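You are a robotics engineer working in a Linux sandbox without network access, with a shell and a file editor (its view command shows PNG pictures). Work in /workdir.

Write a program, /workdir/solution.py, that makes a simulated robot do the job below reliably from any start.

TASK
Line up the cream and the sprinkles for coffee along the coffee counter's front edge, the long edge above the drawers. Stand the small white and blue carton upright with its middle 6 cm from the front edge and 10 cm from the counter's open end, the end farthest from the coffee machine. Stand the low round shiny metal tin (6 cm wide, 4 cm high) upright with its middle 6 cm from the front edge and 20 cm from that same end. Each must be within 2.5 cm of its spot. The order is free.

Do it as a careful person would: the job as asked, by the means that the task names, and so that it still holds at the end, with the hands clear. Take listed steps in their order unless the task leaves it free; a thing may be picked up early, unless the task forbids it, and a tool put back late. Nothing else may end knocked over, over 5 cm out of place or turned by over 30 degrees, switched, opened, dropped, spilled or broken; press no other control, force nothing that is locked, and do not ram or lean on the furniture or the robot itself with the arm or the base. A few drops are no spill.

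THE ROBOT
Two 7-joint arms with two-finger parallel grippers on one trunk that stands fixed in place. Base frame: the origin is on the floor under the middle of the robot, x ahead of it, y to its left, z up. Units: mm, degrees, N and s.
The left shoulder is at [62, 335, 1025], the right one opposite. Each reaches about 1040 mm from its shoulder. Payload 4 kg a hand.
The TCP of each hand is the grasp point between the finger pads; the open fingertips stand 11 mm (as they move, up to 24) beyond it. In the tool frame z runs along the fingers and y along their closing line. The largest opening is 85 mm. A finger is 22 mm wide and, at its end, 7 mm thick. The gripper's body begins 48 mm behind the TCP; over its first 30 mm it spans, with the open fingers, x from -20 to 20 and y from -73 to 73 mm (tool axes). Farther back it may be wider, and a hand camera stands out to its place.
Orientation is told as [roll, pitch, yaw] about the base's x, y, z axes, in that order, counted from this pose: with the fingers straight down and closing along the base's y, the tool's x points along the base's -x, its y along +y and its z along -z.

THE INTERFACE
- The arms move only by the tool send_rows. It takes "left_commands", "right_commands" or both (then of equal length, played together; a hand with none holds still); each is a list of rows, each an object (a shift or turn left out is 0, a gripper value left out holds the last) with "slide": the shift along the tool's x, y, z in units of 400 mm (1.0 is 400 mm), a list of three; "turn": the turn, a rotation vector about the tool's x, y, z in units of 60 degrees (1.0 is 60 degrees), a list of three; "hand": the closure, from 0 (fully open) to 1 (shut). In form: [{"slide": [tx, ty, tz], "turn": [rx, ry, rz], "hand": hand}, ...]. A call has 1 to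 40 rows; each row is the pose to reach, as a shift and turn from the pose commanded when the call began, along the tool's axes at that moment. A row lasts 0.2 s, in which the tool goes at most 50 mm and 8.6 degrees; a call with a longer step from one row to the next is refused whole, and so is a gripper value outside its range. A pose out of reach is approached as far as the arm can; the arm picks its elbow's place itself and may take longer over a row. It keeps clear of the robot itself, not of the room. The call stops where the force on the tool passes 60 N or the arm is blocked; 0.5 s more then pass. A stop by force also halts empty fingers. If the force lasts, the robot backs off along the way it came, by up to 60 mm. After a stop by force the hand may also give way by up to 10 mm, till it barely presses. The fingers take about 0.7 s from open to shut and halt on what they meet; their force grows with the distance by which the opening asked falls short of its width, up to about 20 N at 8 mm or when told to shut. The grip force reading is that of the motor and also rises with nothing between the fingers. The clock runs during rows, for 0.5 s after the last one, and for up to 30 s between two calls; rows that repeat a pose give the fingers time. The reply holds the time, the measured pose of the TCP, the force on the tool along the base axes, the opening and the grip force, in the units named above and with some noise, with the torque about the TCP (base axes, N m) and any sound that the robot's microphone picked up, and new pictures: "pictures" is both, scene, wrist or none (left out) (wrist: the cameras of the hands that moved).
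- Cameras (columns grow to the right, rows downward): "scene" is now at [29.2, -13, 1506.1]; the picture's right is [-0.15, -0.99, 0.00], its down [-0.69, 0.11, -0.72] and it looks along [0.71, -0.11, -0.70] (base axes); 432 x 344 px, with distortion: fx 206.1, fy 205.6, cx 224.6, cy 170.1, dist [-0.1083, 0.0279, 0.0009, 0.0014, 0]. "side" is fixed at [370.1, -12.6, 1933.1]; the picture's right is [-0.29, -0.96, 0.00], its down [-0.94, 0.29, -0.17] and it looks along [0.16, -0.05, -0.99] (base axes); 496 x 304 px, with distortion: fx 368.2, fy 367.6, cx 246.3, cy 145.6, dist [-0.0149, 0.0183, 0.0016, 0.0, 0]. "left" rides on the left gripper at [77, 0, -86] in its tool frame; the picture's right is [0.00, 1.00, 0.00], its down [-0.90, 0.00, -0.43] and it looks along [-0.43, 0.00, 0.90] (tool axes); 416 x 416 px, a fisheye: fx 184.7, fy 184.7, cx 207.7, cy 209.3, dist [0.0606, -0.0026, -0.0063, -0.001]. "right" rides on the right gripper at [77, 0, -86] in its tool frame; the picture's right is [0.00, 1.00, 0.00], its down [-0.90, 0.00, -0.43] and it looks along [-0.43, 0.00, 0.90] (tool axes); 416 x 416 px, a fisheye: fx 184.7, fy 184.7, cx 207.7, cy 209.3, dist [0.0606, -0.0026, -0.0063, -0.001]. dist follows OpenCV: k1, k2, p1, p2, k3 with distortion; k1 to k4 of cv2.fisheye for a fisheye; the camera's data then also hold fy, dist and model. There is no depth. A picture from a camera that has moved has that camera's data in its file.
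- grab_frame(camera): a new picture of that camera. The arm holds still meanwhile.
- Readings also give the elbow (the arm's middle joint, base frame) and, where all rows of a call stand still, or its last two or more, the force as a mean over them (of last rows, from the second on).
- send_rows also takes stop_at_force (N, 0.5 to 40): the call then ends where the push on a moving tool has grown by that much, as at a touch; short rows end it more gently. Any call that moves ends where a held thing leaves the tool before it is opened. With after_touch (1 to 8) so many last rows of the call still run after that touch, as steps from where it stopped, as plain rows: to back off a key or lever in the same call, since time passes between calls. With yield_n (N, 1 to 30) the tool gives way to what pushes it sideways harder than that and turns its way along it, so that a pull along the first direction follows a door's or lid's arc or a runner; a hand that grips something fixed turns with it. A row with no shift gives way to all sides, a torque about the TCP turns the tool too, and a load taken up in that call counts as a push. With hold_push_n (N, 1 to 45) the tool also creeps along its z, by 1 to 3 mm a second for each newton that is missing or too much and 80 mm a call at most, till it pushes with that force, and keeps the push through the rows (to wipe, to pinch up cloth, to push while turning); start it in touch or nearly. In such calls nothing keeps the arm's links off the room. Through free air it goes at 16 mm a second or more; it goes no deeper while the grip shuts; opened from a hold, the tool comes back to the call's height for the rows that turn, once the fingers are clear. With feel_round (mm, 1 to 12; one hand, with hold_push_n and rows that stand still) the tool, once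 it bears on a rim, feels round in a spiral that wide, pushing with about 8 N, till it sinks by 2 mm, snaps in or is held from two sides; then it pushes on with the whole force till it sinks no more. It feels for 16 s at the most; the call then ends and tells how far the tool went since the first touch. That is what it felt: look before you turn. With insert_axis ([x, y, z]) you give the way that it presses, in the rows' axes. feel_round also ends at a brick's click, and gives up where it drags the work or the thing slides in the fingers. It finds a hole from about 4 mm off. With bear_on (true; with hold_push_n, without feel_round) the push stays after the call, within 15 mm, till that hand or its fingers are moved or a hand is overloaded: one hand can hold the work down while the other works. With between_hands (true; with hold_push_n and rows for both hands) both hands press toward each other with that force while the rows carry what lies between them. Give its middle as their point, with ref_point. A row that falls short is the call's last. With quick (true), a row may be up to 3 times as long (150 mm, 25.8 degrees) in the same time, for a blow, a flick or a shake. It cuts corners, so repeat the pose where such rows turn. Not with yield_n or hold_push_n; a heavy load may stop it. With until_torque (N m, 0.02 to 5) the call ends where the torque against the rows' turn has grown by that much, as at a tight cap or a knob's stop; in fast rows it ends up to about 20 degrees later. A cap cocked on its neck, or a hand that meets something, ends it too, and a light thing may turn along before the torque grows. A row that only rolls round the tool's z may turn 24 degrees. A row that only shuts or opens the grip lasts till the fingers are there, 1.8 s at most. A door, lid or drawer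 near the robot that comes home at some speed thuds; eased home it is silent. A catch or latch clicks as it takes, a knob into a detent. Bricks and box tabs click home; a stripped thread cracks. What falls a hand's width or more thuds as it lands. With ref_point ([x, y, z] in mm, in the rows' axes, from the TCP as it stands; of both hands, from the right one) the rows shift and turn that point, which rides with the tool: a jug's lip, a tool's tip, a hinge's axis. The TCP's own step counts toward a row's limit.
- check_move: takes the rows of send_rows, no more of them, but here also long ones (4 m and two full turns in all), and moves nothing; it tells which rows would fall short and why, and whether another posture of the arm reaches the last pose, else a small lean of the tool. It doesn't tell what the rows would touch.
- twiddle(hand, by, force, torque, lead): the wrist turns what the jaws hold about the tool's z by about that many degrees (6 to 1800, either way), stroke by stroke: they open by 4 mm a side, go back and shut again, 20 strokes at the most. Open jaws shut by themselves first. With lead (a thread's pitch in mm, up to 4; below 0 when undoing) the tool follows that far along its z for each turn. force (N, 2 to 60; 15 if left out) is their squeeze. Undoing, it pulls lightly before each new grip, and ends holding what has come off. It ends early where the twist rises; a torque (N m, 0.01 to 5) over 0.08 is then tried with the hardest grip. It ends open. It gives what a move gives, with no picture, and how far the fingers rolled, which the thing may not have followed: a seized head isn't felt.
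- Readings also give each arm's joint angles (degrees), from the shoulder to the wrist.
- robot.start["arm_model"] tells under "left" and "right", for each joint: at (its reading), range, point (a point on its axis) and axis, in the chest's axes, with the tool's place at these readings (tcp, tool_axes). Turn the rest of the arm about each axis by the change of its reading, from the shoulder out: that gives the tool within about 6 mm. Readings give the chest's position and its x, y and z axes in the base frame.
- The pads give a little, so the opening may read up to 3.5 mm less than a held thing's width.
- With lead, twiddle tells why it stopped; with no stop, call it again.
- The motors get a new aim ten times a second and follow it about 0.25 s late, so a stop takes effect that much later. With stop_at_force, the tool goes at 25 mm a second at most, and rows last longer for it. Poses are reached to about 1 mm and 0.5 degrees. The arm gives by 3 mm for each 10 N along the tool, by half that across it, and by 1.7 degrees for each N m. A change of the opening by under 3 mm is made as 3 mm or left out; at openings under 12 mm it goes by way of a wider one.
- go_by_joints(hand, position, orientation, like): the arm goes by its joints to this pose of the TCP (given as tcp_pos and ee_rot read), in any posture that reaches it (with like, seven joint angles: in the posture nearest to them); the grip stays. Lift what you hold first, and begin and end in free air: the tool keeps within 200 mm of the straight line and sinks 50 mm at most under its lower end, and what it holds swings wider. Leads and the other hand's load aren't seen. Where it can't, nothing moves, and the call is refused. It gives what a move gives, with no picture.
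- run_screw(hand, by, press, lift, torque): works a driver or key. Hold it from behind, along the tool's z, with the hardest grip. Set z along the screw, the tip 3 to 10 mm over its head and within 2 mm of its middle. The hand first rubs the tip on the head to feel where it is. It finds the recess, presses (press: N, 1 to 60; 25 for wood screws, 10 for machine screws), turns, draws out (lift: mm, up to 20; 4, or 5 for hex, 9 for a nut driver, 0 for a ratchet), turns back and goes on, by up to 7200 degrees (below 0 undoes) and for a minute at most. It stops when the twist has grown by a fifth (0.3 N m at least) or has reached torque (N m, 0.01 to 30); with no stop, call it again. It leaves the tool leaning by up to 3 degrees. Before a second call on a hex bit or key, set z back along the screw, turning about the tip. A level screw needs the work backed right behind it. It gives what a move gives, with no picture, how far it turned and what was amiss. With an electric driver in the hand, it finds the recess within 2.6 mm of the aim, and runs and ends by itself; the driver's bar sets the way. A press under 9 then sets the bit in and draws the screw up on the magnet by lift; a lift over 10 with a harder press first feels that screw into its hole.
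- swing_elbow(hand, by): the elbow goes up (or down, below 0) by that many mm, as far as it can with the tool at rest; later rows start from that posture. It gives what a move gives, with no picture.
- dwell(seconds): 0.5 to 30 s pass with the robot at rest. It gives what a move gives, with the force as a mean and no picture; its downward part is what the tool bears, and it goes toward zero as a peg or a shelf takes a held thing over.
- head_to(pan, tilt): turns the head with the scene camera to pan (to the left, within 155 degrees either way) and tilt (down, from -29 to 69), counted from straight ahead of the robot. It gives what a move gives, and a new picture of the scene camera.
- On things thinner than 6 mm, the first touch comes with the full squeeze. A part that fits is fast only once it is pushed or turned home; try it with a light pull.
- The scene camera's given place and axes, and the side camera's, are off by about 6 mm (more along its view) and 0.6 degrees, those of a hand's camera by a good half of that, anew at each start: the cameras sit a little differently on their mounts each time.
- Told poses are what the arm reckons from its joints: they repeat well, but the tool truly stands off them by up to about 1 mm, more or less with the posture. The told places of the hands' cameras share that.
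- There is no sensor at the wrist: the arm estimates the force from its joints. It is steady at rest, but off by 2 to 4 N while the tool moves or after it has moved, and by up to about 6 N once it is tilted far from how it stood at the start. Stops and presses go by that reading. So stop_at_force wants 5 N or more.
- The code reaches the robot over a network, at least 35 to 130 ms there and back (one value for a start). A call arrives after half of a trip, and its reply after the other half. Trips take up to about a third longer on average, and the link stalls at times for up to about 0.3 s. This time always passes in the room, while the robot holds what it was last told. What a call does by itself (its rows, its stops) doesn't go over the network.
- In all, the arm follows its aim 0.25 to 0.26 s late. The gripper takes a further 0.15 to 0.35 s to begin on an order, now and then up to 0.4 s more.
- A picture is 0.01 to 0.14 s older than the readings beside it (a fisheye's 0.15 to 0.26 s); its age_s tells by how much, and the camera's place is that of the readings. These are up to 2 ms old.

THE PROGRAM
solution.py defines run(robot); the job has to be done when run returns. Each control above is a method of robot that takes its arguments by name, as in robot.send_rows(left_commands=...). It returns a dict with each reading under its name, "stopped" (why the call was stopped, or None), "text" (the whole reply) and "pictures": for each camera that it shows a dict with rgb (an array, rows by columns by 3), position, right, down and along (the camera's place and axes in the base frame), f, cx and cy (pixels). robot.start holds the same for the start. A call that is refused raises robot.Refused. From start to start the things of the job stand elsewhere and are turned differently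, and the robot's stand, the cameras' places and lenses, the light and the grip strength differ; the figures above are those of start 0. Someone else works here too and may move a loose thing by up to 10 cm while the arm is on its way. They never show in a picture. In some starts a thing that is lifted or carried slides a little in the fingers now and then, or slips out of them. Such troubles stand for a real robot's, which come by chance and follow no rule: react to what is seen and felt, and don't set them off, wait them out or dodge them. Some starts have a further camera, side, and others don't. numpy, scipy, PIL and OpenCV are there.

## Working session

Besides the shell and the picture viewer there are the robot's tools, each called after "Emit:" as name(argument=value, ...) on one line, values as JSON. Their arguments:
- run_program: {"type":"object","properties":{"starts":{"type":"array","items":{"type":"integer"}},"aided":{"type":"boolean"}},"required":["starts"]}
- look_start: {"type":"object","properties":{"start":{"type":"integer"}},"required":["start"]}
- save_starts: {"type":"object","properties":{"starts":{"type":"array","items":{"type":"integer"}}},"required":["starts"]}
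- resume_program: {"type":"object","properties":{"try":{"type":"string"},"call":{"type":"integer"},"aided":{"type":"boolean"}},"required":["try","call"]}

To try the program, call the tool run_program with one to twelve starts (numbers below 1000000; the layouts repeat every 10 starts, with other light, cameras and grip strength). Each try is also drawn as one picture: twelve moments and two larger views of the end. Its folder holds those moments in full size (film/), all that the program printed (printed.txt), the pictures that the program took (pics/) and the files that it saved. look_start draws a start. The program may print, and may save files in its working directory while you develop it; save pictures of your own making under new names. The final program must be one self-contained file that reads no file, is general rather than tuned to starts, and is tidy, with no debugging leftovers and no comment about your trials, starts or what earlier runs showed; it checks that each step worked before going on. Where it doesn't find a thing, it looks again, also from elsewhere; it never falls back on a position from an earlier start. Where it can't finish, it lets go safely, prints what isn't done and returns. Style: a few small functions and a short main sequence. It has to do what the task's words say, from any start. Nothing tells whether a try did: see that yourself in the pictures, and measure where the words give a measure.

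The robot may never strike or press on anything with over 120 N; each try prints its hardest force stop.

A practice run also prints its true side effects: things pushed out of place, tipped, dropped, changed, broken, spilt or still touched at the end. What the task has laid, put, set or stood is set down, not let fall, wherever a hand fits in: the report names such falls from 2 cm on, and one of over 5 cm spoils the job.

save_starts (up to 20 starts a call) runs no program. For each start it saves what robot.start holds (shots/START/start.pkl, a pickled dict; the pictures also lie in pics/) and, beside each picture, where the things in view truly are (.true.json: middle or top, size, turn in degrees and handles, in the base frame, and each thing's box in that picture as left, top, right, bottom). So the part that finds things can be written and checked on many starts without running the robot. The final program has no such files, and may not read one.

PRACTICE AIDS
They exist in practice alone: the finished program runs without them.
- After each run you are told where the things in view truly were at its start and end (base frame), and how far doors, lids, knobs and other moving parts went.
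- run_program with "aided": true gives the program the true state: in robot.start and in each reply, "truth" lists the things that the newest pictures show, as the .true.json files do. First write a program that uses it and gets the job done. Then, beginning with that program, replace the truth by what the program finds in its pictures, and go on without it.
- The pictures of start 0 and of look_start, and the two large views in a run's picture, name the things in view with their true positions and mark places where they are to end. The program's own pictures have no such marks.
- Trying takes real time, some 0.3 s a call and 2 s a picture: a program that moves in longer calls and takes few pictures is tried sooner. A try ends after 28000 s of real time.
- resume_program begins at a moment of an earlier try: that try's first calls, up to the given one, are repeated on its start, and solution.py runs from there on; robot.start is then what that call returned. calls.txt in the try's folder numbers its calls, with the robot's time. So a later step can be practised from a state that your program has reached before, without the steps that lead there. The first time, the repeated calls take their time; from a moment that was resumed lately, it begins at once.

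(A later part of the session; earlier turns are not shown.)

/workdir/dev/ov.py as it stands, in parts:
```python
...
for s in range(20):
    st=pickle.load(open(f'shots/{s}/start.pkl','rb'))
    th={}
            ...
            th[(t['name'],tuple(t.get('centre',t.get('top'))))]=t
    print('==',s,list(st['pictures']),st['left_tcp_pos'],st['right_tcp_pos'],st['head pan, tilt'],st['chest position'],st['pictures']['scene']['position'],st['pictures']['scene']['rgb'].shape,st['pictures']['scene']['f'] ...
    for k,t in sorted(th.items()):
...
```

View /workdir/dev/m_a.png

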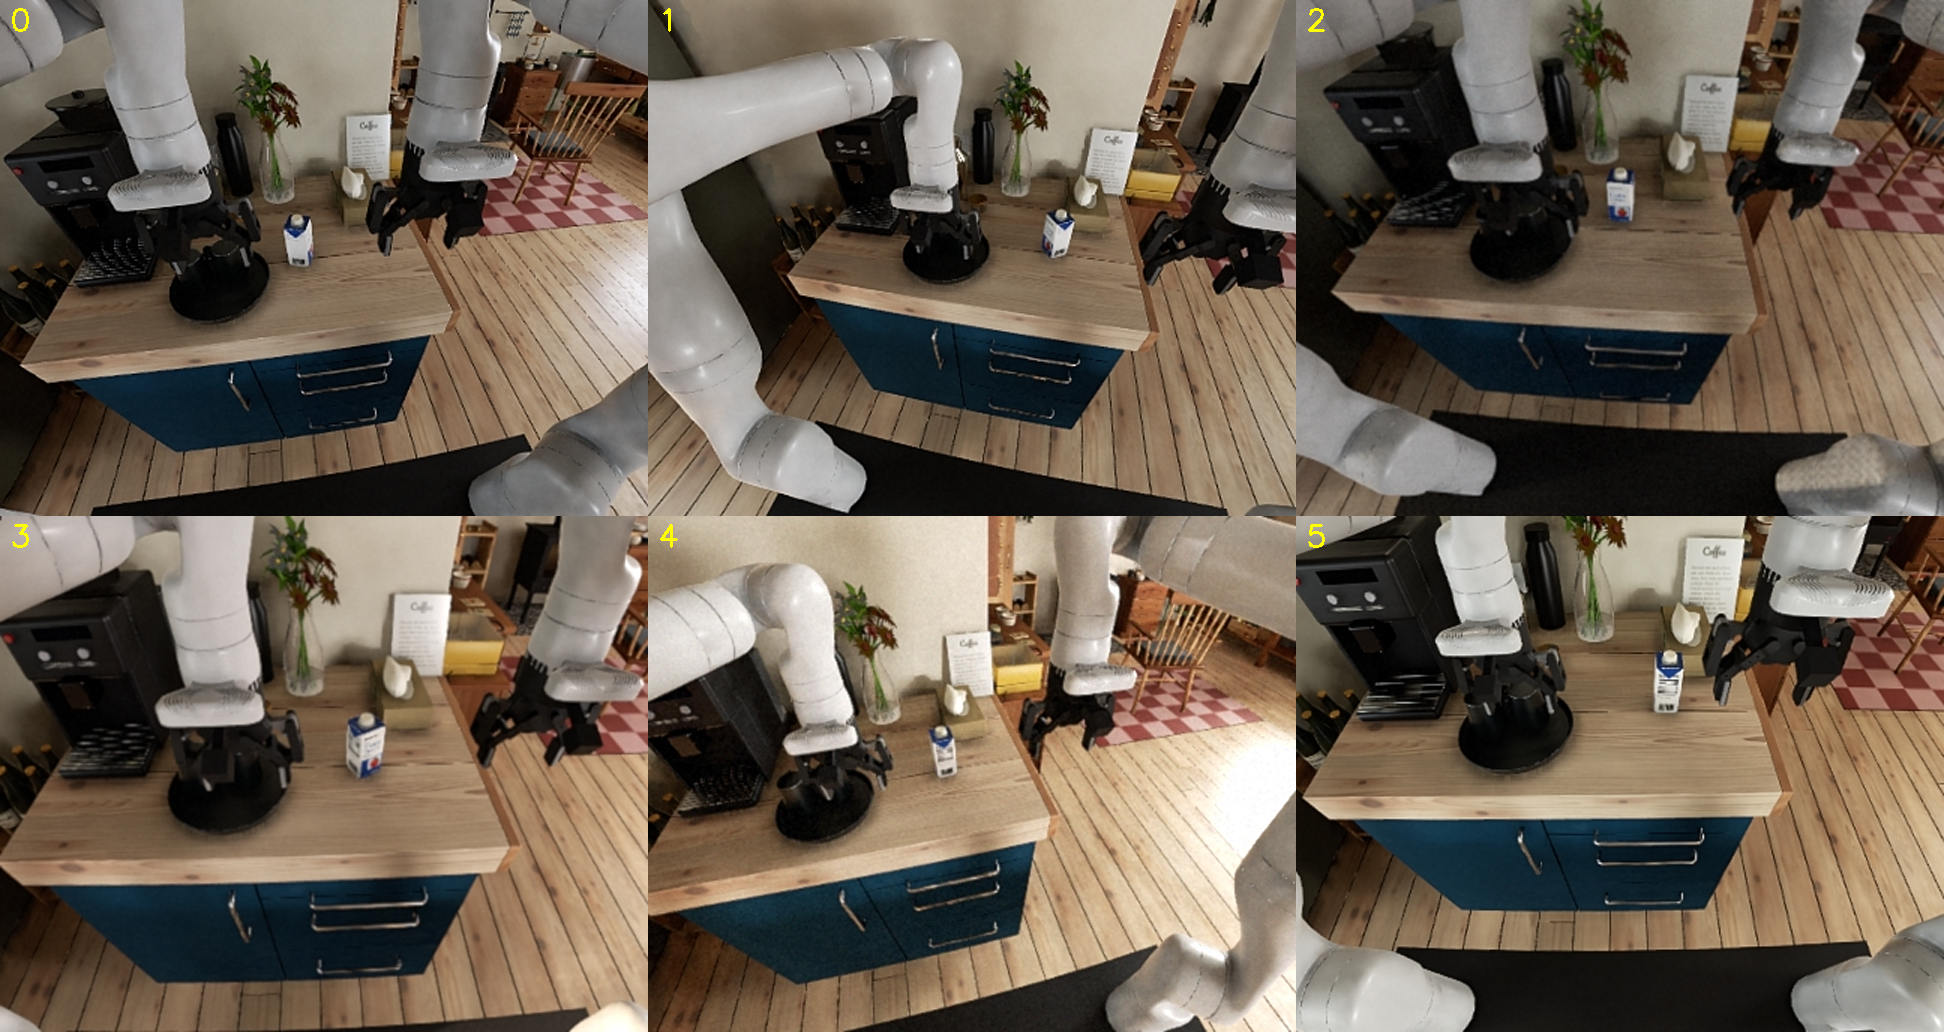

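View /workdir/dev/m_b.png

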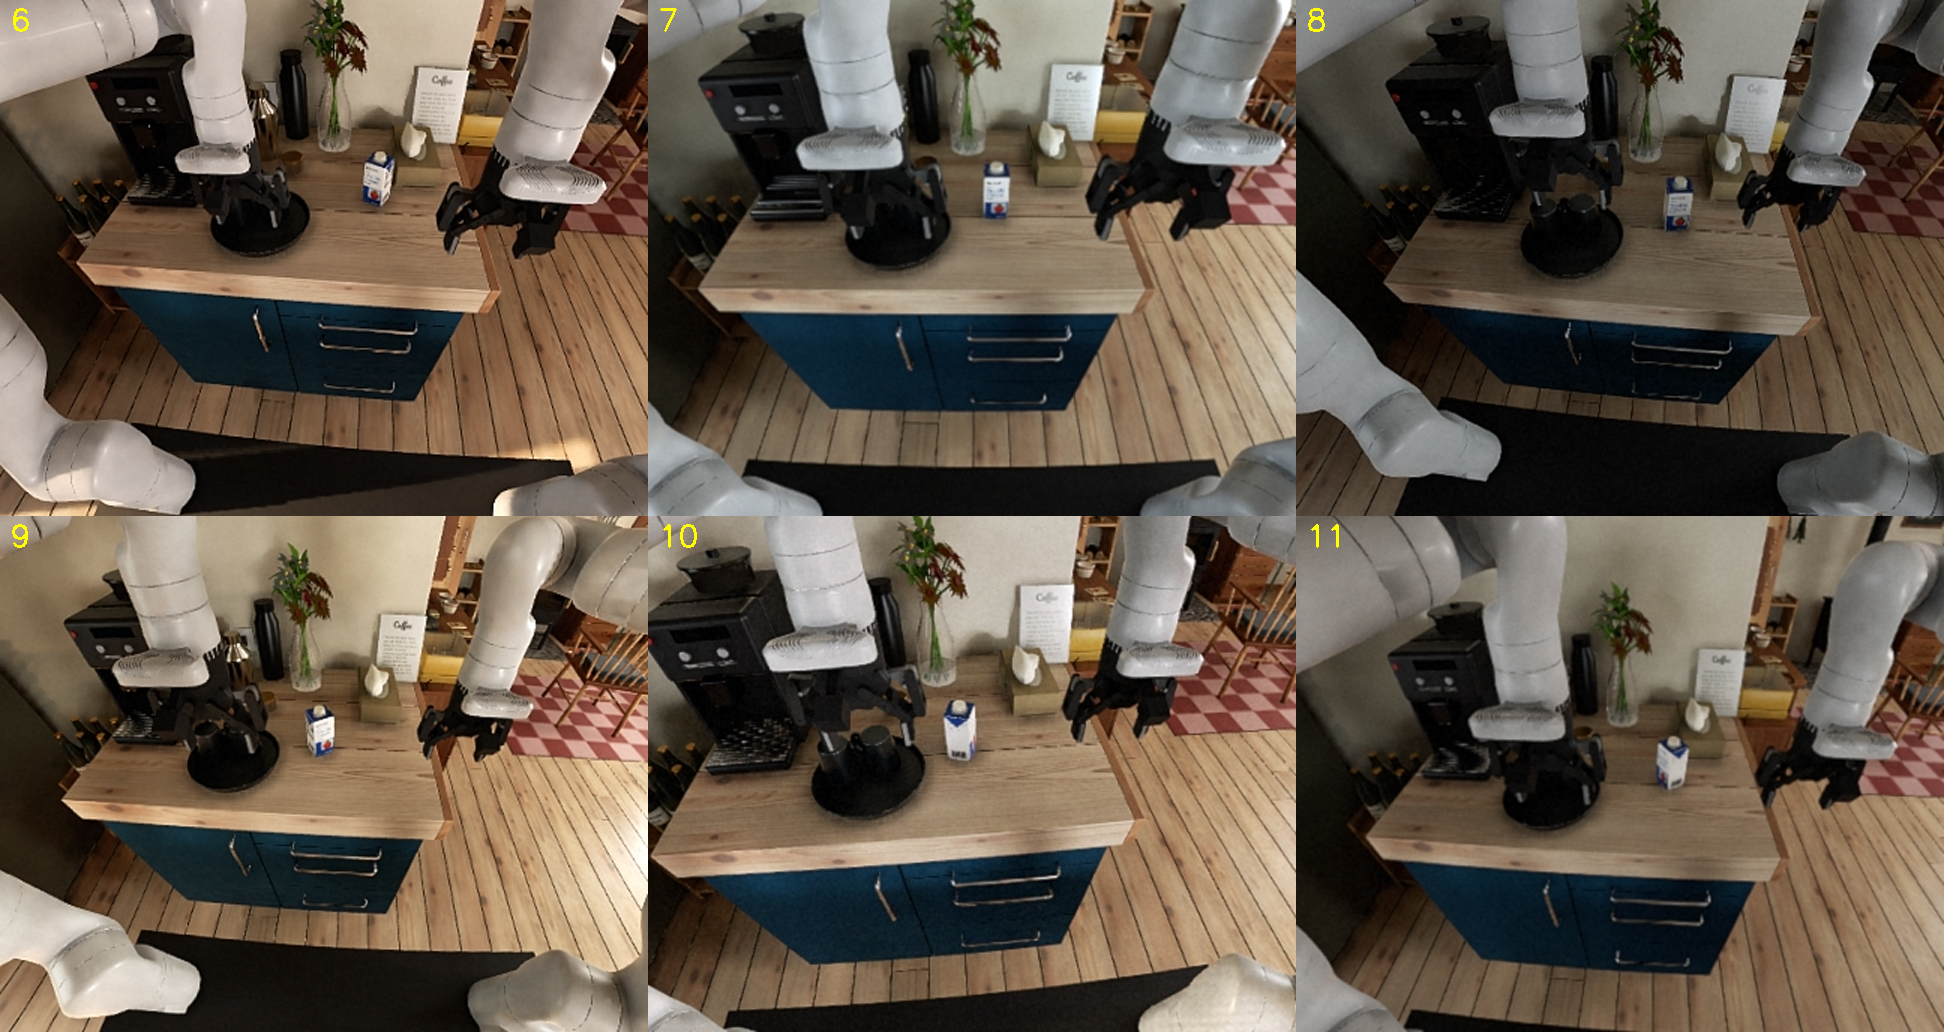

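```bash
cd /workdir && cat > dev/mont.py <<'E'
import pickle,numpy as np,cv2
ims=[]
for s in (0,1,2,5,6,8):
    st=pickle.load(open(f'shots/{s}/start.pkl','rb'))
    p=st['pictures']['side']
    print(s,p['position'],p['along'],p['f'],p['rgb'].shape)
    im=p['rgb'][:,:,::-1]
    im=cv2.resize(im,(868,532),interpolation=cv2.INTER_CUBIC)
    cv2.putText(im,str(s),(10,30),0,1,(0,255,255),2)
    ims.append(im)
cv2.imwrite(f'dev/m_a.png',np.vstack([np.hstack(ims[:2]),np.hstack(ims[2:4]),np.hstack(ims[4:])]))
E
python3 dev/mont.py
```

```text
0 [ 370.1  -12.6 1933.1] [ 0.1644 -0.0506 -0.9851] 368.2 (304, 496, 3)
1 [ 438.7  139.4 1924.5] [ 0.1688 -0.1931 -0.9665] 399.4 (304, 496, 3)
2 [ 401.8   83.9 1943.5] [ 0.0599 -0.0497 -0.997 ] 395.5 (304, 496, 3)
5 [ 298.5  247.3 1877.7] [ 0.2907 -0.3445 -0.8926] 403.0 (304, 496, 3)
6 [ 722.6   86.7 1928.8] [-0.148  -0.0757 -0.9861] 276.6 (304, 496, 3)
8 [ 594.4 -140.1 1934.8] [-0.186   0.1656 -0.9685] 416.4 (304, 496, 3)
```

View /workdir/dev/m_a.png

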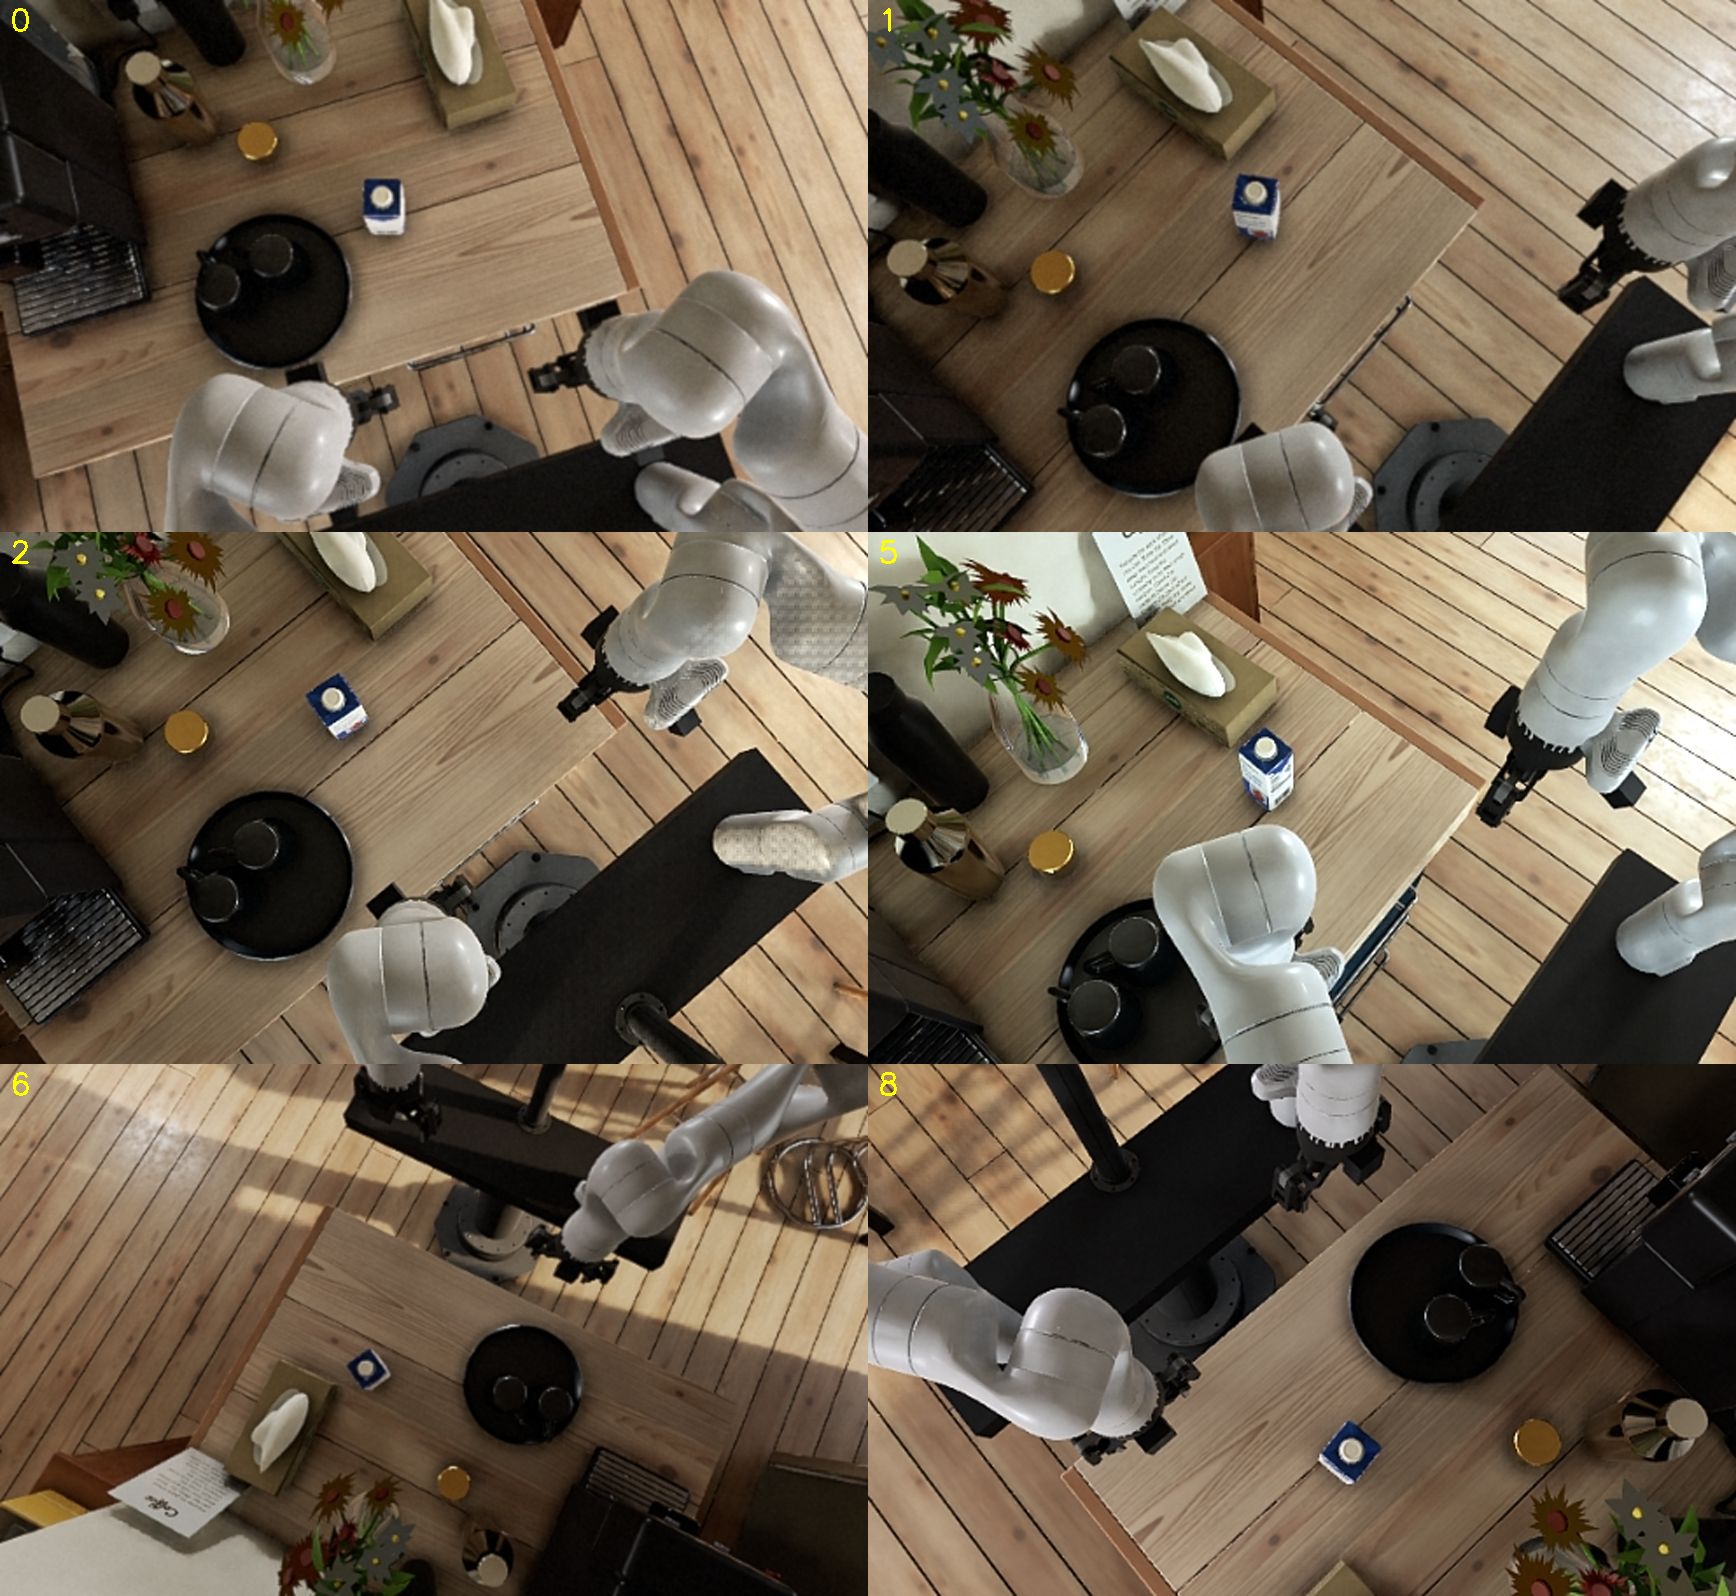

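Emit:
look_start(start=6)

```text
clock: 0.0
left_tcp_pos: [420.7, 185.1, 1121.0]
left_ee_rot: [0.0, 0.0, 0.0]
left_force: [0.0, 0.0, 0.0]
left_torque: [0.0, 0.0, 0.0]
left_width: 85.2
left_finger_force: 0.1
left_joint angles: [-9.4, 14.0, -41.1, 80.3, 9.1, 89.2, 149.0]
left_elbow: [155.0, 353.0, 1433.8]
right_tcp_pos: [336.6, -168.4, 1173.5]
right_ee_rot: [0.0, 0.0, 0.0]
right_force: [0.0, 0.0, 0.0]
right_torque: [0.0, 0.0, 0.0]
right_width: 85.2
right_finger_force: 0.1
right_joint angles: [20.2, 1.4, -10.2, 81.8, 0.3, 96.8, 149.6]
right_elbow: [70.1, -331.9, 1445.2]
chest position: [0.0, -0.0, 1025.0]
chest axes: [[1.0, 0.0, 0.0], [0.0, 1.0, 0.0], [0.0, 0.0, 1.0]]
head pan, tilt: [4.2, 49.7]
pictures: runs/002_start6/pics/000_scene.png, runs/002_start6/pics/000_right.png, runs/002_start6/pics/000_left.png, runs/002_start6/pics/000_side.png
```

```bash
cd /workdir && cat > dev/geo.py <<'E'
import numpy as np, cv2, pickle, json, glob
def project(p, P):
    P=np.asarray(P,float)
    d=P-np.asarray(p['position'])
    x=d@np.asarray(p['right']);y=d@np.asarray(p['down']);z=d@np.asarray(p['along'])
    k=p.get('dist')
    if p.get('model')=='fisheye':
        r=np.hypot(x,y)+1e-9; t=np.arctan2(r,z)
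        td=t*(1+k[0]*t**2+k[1]*t**4+k[2]*t**6+k[3]*t**8)
        u,v=x/r*td,y/r*td
    else:
        z=np.maximum(z,1e-3)
        a,b=x/z,y/z; r2=a*a+b*b
        g=1+k[0]*r2+k[1]*r2**2+k[4]*r2**3
        u=a*g+2*k[2]*a*b+k[3]*(r2+2*a*a); v=b*g+k[2]*(r2+2*b*b)+2*k[3]*a*b
    return np.stack([p['cx']+p['f']*u,p['cy']+p.get('fy',p['f'])*v],-1)
def ortho(p,x0,x1,y0,y1,z,res=1.0):
    xs=np.arange(x1,x0,-res); ys=np.arange(y1,y0,-res)
    X,Y=np.meshgrid(xs,ys,indexing='ij')
    uv=project(p,np.stack([X,Y,np.full_like(X,z)],-1)).astype(np.float32)
    return cv2.remap(p['rgb'],uv[...,0],uv[...,1],cv2.INTER_CUBIC)
def truth(s):
    th={}
    for f in glob.glob(f'/workdir/shots/{s}/pics/*.true.json'):
        for t in json.load(open(f))['things']: th[t['name']]=t
    return th
def start(s): return pickle.load(open(f'/workdir/shots/{s}/start.pkl','rb'))
def loadpic(png):
    p=json.load(open(png[:-4]+'.json')); p['rgb']=cv2.imread(png)[:,:,::-1].copy()
    for k in ('position','right','down','along','dist'): p[k]=np.array(p[k])
    return p
E
cat > dev/t1.py <<'E'
from geo import *
ims=[]
for s,c in ((0,'side'),(0,'right'),(0,'scene'),(8,'right'),(9,'right'),(9,'side')):
    st=start(s); T=truth(s)['coffee counter']['top']
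    fx,ey=T[0]-150,T[1]-260
    im=ortho(st['pictures'][c],fx-80,fx+220,ey-80,ey+220,920,0.5)[:,:,::-1].copy()
    cv2.line(im,(0,440),(60,440),(0,255,0),1);cv2.line(im,(440,0),(440,60),(0,255,0),1);cv2.drawMarker(im,(440,440),(0,255,0))
    ims.append(im)
cv2.imwrite('m_a.png',np.vstack([np.hstack(ims[:3]),np.hstack(ims[3:])]))
E
cd dev && python3 t1.py
```

```text
(no output)
```

View /workdir/dev/m_a.png

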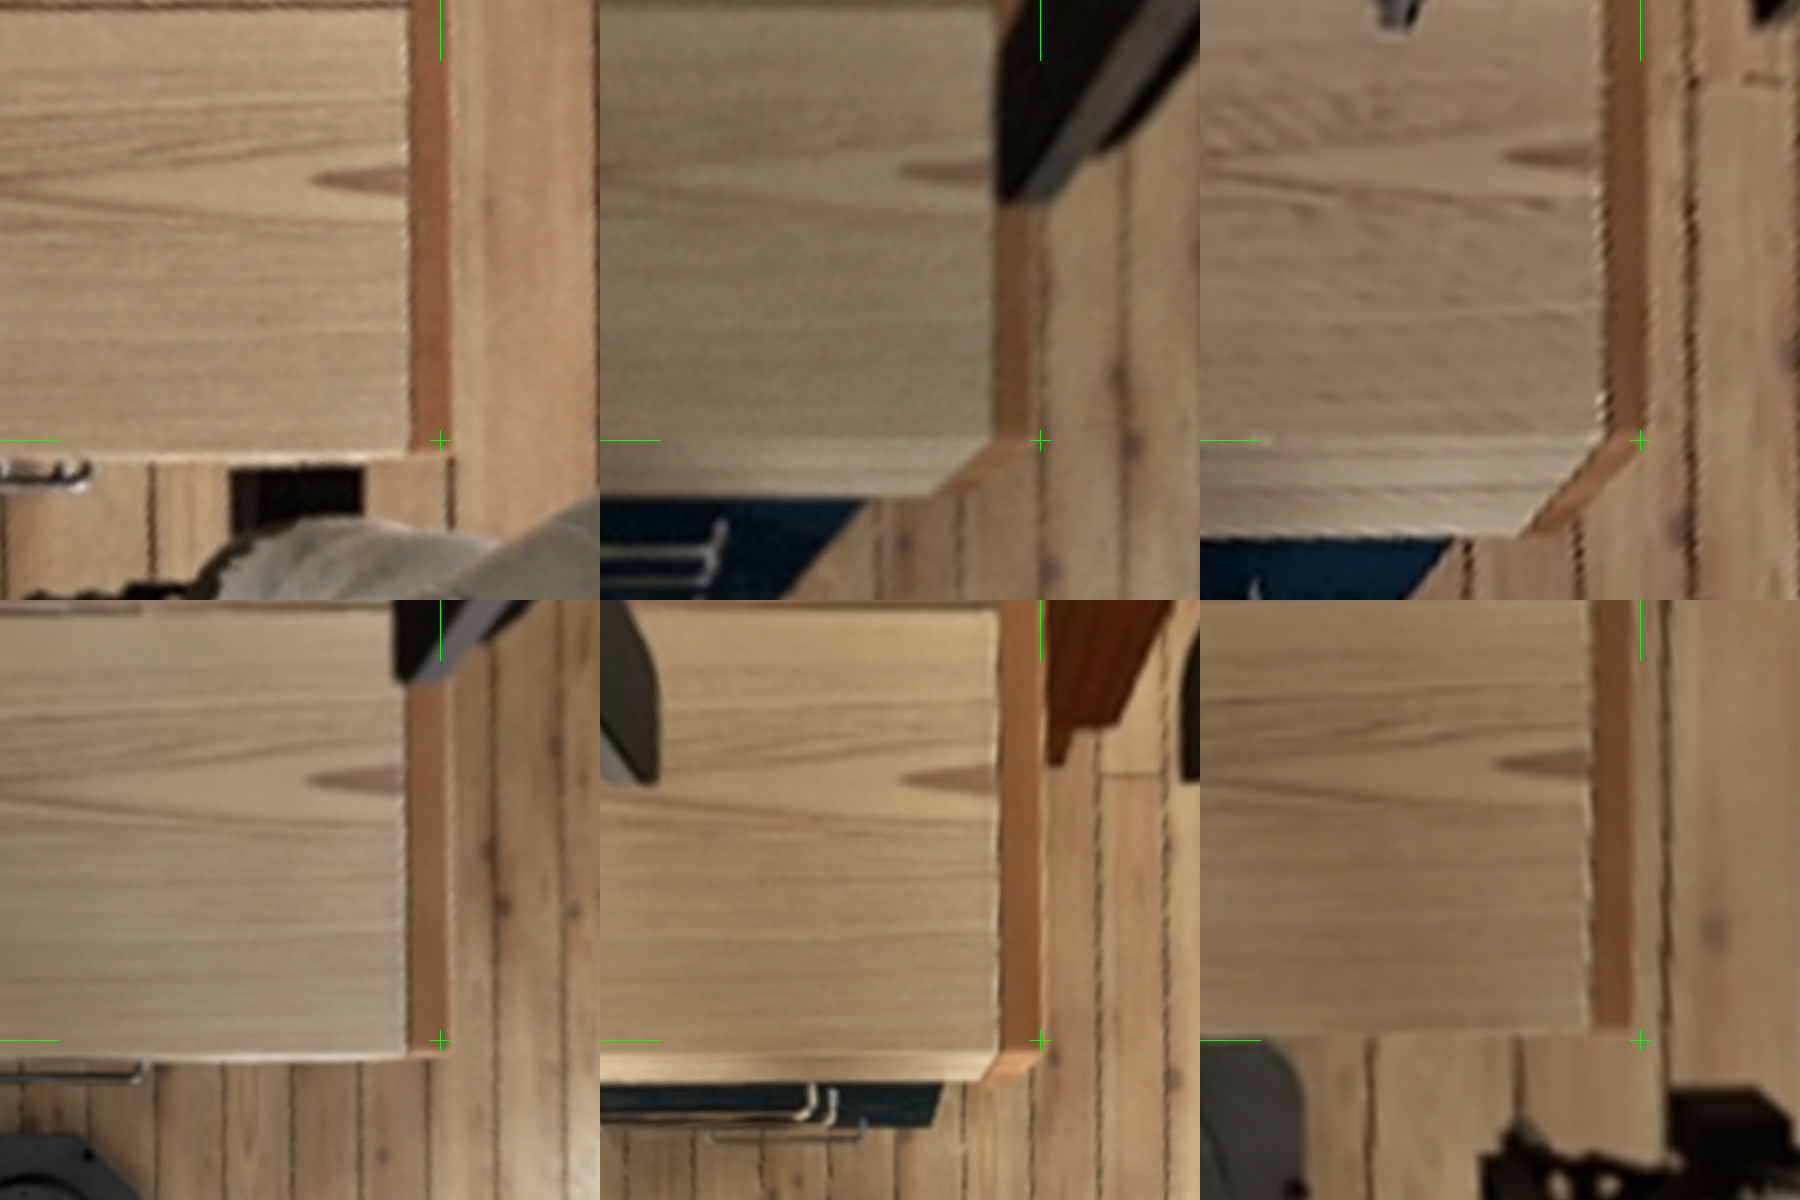

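View /workdir/runs/002_start6/pics/000_side.png

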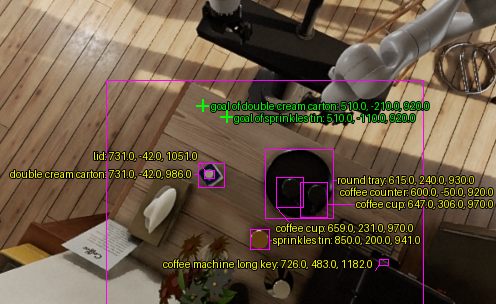

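```bash
cd /workdir && cat > dev/motion.py <<'E'
import numpy as np
from scipy.spatial.transform import Rotation as Rot

DOWN = np.diag([-1.0, 1.0, -1.0])

def attitude(azimuth, tilt):
    return Rot.from_euler("zyz", [180, -tilt, azimuth], degrees=True).as_matrix() @ DOWN

class Arm:
    def __init__(self, robot, side):
        self.robot, self.side, self.last = robot, side, robot.start
    def read(self, k): return self.last[f"{self.side}_{k}"]
    @property
    def pos(self): return np.array(self.read("tcp_pos"), float)
    @property
    def axes(self): return Rot.from_euler("xyz", self.read("ee_rot"), degrees=True).as_matrix() @ DOWN
    def send(self, rows, **kw):
        self.last = self.robot.send_rows(**{f"{self.side}_commands": rows}, **kw)
        if self.last["stopped"]: print("STOP", self.side, self.last["stopped"])
        return self.last
    def rows(self, pos, axes, step=40):
        shift = self.axes.T @ (np.asarray(pos, float) - self.pos)
        turn = Rot.from_matrix(self.axes.T @ axes).as_rotvec(degrees=True)
        n = int(min(40, max(2, np.ceil(max(np.linalg.norm(shift) / step, np.linalg.norm(turn) / 7.5)))))
        return [{"slide": list(shift * s / 400), "turn": list(turn * s / 60)} for s in np.arange(1, n + 1) / n]
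    def move(self, pos, axes=None, step=40, **kw):
        axes = self.axes if axes is None else axes
        r = self.send(self.rows(pos, axes, step), **kw)
        print(self.side, "to", np.round(pos), "err", np.round(self.pos - pos, 1), "j", self.read("joint angles"), "el", self.read("elbow"), "w", self.read("width"), "F", self.read("force"), "t", r["clock"])
        return r
    def flip(self):
        m = self.robot.start["arm_model"][self.side]
        sign = -np.sign(m["at"][6]) * np.sign(np.dot(m["axis"][6], m["tool_axes"][2]))
        self.send([{"turn": [0, 0, sign * a / 60]} for a in np.linspace(20, 180, 9)])
    def grip(self, v):
        r = self.send([{"hand": v}] * 3)
        print(self.side, "grip", v, self.read("width"), self.read("finger_force"))
    def look(self):
        self.last = self.robot.grab_frame(camera=self.side)
        return self.last
E
cat > dev/aided1.py <<'E'
def thing(rep, name):
    tr = rep["truth"]
    if isinstance(tr, dict):
        tr = tr.get("things") or [t for v in tr.values() for t in (v["things"] if isinstance(v, dict) else v)]
    for t in tr:
        if t["name"] == name: return t

def run(robot):
    print(type(robot.start["truth"]), str(robot.start["truth"])[:300])
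    L, R = Arm(robot, "left"), Arm(robot, "right")
    top = np.array(thing(robot.start, "coffee counter")["top"])
    corner = top + [-150, -260, 0]
    R.move([400, -250, 1200], DOWN); r = R.look(); print(r.keys()); print(r["text"])
    R.move([540, -200, 1200], DOWN); R.look()
    R.move([400, -200, 1200], DOWN)
    R.flip(); L.flip()
    L.move([450, 170, 1230], attitude(0, 40)); L.look()
    R.move([450, -200, 1230], attitude(0, 40)); r = R.look()
    robot.grab_frame(camera="scene")
    L.move([400, 330, 1230], attitude(0, 40))
    c = thing(r, "double cream carton"); print(c)
    for back in (150, 70):
        az = (c["yaw"] - 20 + 45) % 90 - 45 + 20
        A = attitude(az, 30)
        g = np.array(c["centre"]) + [0, 0, 30]
        R.move(g + [0, 0, back] - A[:, 2] * 30, A); r = R.look()
        c = thing(r, "double cream carton"); print(c)
    az = (c["yaw"] - 20 + 45) % 90 - 45 + 20
    A = attitude(az, 30)
    g = np.array(c["centre"]) + [0, 0, 30]
    R.move(g + [0, 0, 70] - A[:, 2] * 30, A)
    R.move(g, A, step=20); R.look()
    R.grip(1); R.look()
    R.move(g + [0, 0, 35], A, step=15); r = R.look(); print(thing(r, "double cream carton"))
    goal = corner + [60, 100, g[2] - 920]
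    A = attitude(0, 30)
    R.move(goal + [0, 0, 35], A, step=25); r = R.look(); print(thing(r, "double cream carton"))
    R.move(goal - [0, 0, 6], A, step=5, stop_at_force=6); print(R.last["text"])
    R.grip(0)
    R.move(R.pos + [0, 0, 80] - A[:, 2] * 30, A); r = R.look(); print(thing(r, "double cream carton"))
    R.move([350, -420, 1230], attitude(0, 30))
    L.move([560, 170, 1230], attitude(0, 40)); r = L.look()
    t = thing(r, "sprinkles tin"); print(t)
    A = attitude(0, 35)
    for back in (150, 60):
        g = np.array(t["centre"]) + [0, 0, 6]
        L.move(g + [0, 0, back] - A[:, 2] * 40, A); r = L.look()
        t = thing(r, "sprinkles tin"); print(t)
    g = np.array(t["centre"]) + [0, 0, 6]
    L.move(g + [0, 0, 60] - A[:, 2] * 40, A)
    L.move(g, A, step=20); L.look()
    L.grip(1); L.look()
    L.move(g + [0, 0, 35], A, step=15); r = L.look(); print(thing(r, "sprinkles tin"))
    goal = corner + [60, 200, g[2] - 920]
    L.move(corner + [300, 300, g[2] - 920 + 35], attitude(-20, 35), step=25)
    A = attitude(-60, 35)
    L.move(goal + [0, 0, 35], A, step=25); r = L.look(); print(thing(r, "sprinkles tin"))
    L.move(goal - [0, 0, 6], A, step=5, stop_at_force=6); print(L.last["text"])
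    L.grip(0)
    L.move(L.pos + [0, 0, 80] - A[:, 2] * 40, A); r = L.look(); print(thing(r, "sprinkles tin"))
    L.move(L.pos + [0, 0, 120], A); L.look()
E
cat dev/motion.py dev/aided1.py > solution.py
```

```text
(no output)
```

Emit:
run_program(starts=[6], aided=true)

```text
start 6: the program crashed; ended at 1 s after 2 calls; force stops 0; side effects: none; picture: runs/003_start6/film.png
truly, at the start (base frame, mm): double cream carton middle [731.0, -42.0, 986.0], turned -116.0 degrees; coffee counter top [600.0, -50.0, 920.0], turned 0.0 degrees; sprinkles tin middle [850.0, 200.0, 941.0], turned 0.0 degrees; coffee cup middle [659.0, 231.0, 970.0], turned 60.0 degrees; round tray middle [615.0, 240.0, 930.0], turned 0.0 degrees; coffee cup middle [647.0, 306.0, 970.0], turned 20.0 degrees; lid middle [731.0, -42.0, 1051.0], turned -117.0 degrees; coffee machine long key middle [726.0, 483.0, 1182.0], slid to -0.0 (shut 0.0, open 3.0)
truly, at the end (base frame, mm): double cream carton middle [731.0, -42.0, 986.0], turned -116.0 degrees; coffee counter top [600.0, -50.0, 920.0], turned 0.0 degrees; sprinkles tin middle [850.0, 200.0, 941.0], turned 0.0 degrees; coffee cup middle [659.0, 231.0, 970.0], turned 60.0 degrees; round tray middle [615.0, 240.0, 930.0], turned 0.0 degrees; coffee cup middle [647.0, 306.0, 970.0], turned 20.0 degrees; lid middle [731.0, -42.0, 1051.0], turned -117.0 degrees; coffee machine long key middle [726.0, 483.0, 1182.0], slid to -0.0 (shut 0.0, open 3.0)
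truly, parts that move: coffee machine long key slides from 0 (shut) to 3 (open) mm: -0 at the start, -0 to -0 on the way, -0 at the end
<class 'list'> [{'name': 'double cream carton', 'centre': [731.0, -42.0, 986.0], 'size': [57.0, 57.0, 133.0], 'yaw': -116.0, 'tilt': 0, 'foot_top_z': [920.0, 1053.0]}, {'name': 'coffee counter', 'top': [600.0, -50.0, 920.0], 'size': [260.0, 400.0], 'yaw': 0.0}, {'name': 'sprinkles tin', 'centre': [850.0, 200.0, 94
right to [ 400 -250 1200] err [ 0.1 -0.3 -0.5] j [10.7, 5.8, -2.6, 72.2, 0.2, 102.0, 166.8] el [102.1, -326.9, 1443.0] w 85.2 F [0.6, -0.9, -0.2] t 1.3
dict_keys(['stopped', 'text', 'taken', 'truth', 'pictures'])
taken
Traceback (most recent call last):
  File "solution.py", line 54, in run
    R.move([540, -200, 1200], DOWN); R.look()
    ~~~~~~^^^^^^^^^^^^^^^^^^^^^^^^^
  File "solution.py", line 28, in move
    r = self.send(self.rows(pos, axes, step), **kw)
                  ~~~~~~~~~^^^^^^^^^^^^^^^^^
  File "solution.py", line 22, in rows
    shift = self.axes.T @ (np.asarray(pos, float) - self.pos)
            ^^^^^^^^^
  File "solution.py", line 16, in axes
    def axes(self): return Rot.from_euler("xyz", self.read("ee_rot"), degrees=True).as_matrix() @ DOWN
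                                                 ~~~~~~~~~^^^^^^^^^^
  File "solution.py", line 12, in read
    def read(self, k): return self.last[f"{self.side}_{k}"]
                              ~~~~~~~~~^^^^^^^^^^^^^^^^^^^^
KeyError: 'right_ee_rot'
```

```bash
cd /workdir && python3 - <<'E'
s=open('dev/motion.py').read()
s=s.replace("""        self.last = self.robot.grab_frame(camera=self.side)
        return self.last""","""        return self.robot.grab_frame(camera=self.side)""")
open('dev/motion.py','w').write(s)
s=open('dev/aided1.py').read()
s=s.replace("""    print(type(robot.start["truth"]), str(robot.start["truth"])[:300])\n""","").replace("""; print(r.keys()); print(r["text"])""","")
open('dev/aided1.py','w').write(s)
E
cat dev/motion.py dev/aided1.py > solution.py
```

```text
(no output)
```

Emit:
run_program(starts=[6], aided=true)

```text
start 6: the program ran to its end; ended at 65 s after 53 calls; force stops 0; side effects: none; picture: runs/004_start6/film.png
truly, at the start (base frame, mm): double cream carton middle [731.0, -42.0, 986.0], turned -116.0 degrees; coffee counter top [600.0, -50.0, 920.0], turned 0.0 degrees; sprinkles tin middle [850.0, 200.0, 941.0], turned 0.0 degrees; coffee cup middle [659.0, 231.0, 970.0], turned 60.0 degrees; round tray middle [615.0, 240.0, 930.0], turned 0.0 degrees; coffee cup middle [647.0, 306.0, 970.0], turned 20.0 degrees; lid middle [731.0, -42.0, 1051.0], turned -117.0 degrees; coffee machine long key middle [726.0, 483.0, 1182.0], slid to -0.0 (shut 0.0, open 3.0)
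truly, at the end (base frame, mm): double cream carton middle [509.0, -210.0, 986.0], turned -180.0 degrees; coffee counter top [600.0, -50.0, 920.0], turned 0.0 degrees; sprinkles tin middle [511.0, -111.0, 941.0], turned -60.0 degrees; lid middle [509.0, -210.0, 1051.0], turned -180.0 degrees; coffee cup middle [659.0, 231.0, 970.0], turned 60.0 degrees; round tray middle [615.0, 240.0, 930.0], turned 0.0 degrees; tissue wad middle [899.0, -136.0, 1005.0]
truly, parts that move: coffee machine long key slides from 0 (shut) to 3 (open) mm: -0 at the start, -0 to -0 on the way, -0 at the end; coffee machine espresso key slides from 0 (shut) to 3 (open) mm: -0 at the start, -0 to -0 on the way, -0 at the end; coffee machine power key slides from 0 (shut) to 3 (open) mm: -0 at the start, -0 to -0 on the way, -0 at the end; cup unit top drawer slides from 0 (shut) to 450 (open) mm: 0 at the start, 0 to 0 on the way, 0 at the end
5] t 48.7
left grip 1 61.2 44.7
left to [850. 200. 982.] err [ 0.5  0.2 -0.3] j [170.0, -58.2, 122.7, 54.4, 67.7, 57.6, -40.7] el [411.9, 377.0, 1251.2] w 61.2 F [-0.6, 0.2, -1.2] t 51.7
{'name': 'sprinkles tin', 'centre': [851.0, 200.0, 976.0], 'size': [62.0, 62.0, 42.0], 'yaw': 0.0, 'tilt': 1, 'foot_top_z': [954.0, 997.0]}
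left to [750. -10. 982.] err [14.8 33.9 -0.6] j [175.4, -68.9, 90.3, 64.9, 95.5, 73.6, -46.4] el [450.0, 350.1, 1182.0] w 61.2 F [0.9, 0.5, 0.9] t 54.3
left to [ 510. -110.  982.] err [ 0.5 -0.4 -0.2] j [175.2, -67.9, 79.6, 95.7, 87.5, 69.0, -37.3] el [447.2, 351.8, 1189.1] w 61.2 F [0.3, 1.0, 0.1] t 57.3
{'name': 'sprinkles tin', 'centre': [511.0, -111.0, 976.0], 'size': [62.0, 62.0, 42.0], 'yaw': -59.0, 'tilt': 0, 'foot_top_z': [955.0, 997.0]}
STOP left stopped in row 9 (left hand): the force on the tool changed by as much as was asked; the commanded pose now lies on the row's line, as far along as the tool got
left to [ 510. -110.  941.] err [ 0.8 -0.6  5.9] j [174.9, -70.5, 82.4, 98.5, 90.9, 66.1, -39.1] el [453.9, 353.9, 1170.9] w 61.2 F [-1.0, 0.5, 3.7] t 59.8
clock: 59.8
left_tcp_pos: [510.8, -110.6, 946.9]
left_ee_rot: [-0.2, 35.0, 119.8]
left_force: [-1.0, 0.5, 3.7]
left_torque: [0.14, 0.05, 0.33]
left_width: 61.2
left_finger_force: 44.9
left_joint angles: [174.9, -70.5, 82.4, 98.5, 90.9, 66.1, -39.1]
left_elbow: [453.9, 353.9, 1170.9]
right_tcp_pos: [350.9, -420.4, 1231.4]
right_ee_rot: [0.1, 29.8, -179.9]
right_force: [0.4, 1.2, -1.1]
right_torque: [-0.25, -0.14, -0.04]
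right_width: 84.8
right_finger_force: 0.1
right_joint angles: [115.4, 21.5, 168.8, 95.5, -27.6, 86.8, 50.4]
right_elbow: [10.0, -182.0, 1415.9]
left joints allow a turn about the tool's z of: [210.0, -130.0]
chest position: [0.0, -0.0, 1025.0]
chest axes: [[1.0, 0.0, 0.0], [0.0, 1.0, 0.0], [0.0, 0.0, 1.0]]
head pan, tilt: [4.2, 49.7]
stopped in row 9 (left hand): the force on the tool changed by as much as was asked; the commanded pose now lies on the row's line, as far along as the tool got
left grip 0 84.8 0.1
left to [ 499.  -91. 1060.] err [-0.3  1.5  0.1] j [172.5, -61.4, 73.1, 91.4, 78.4, 74.1, -32.4] el [424.9, 368.0, 1231.1] w 84.8 F [-0.3, 0.8, 0.6] t 62.8
{'name': 'sprinkles tin', 'centre': [511.0, -111.0, 941.0], 'size': [62.0, 62.0, 42.0], 'yaw': -60.0, 'tilt': 0, 'foot_top_z': [920.0, 962.0]}
left to [ 499.  -89. 1180.] err [ 1.2  0.4 -0.3] j [175.3, -50.7, 71.5, 72.9, 67.0, 82.2, -21.1] el [382.0, 346.9, 1295.9] w 84.8 F [-1.3, 0.8, 0.9] t 64.8
```

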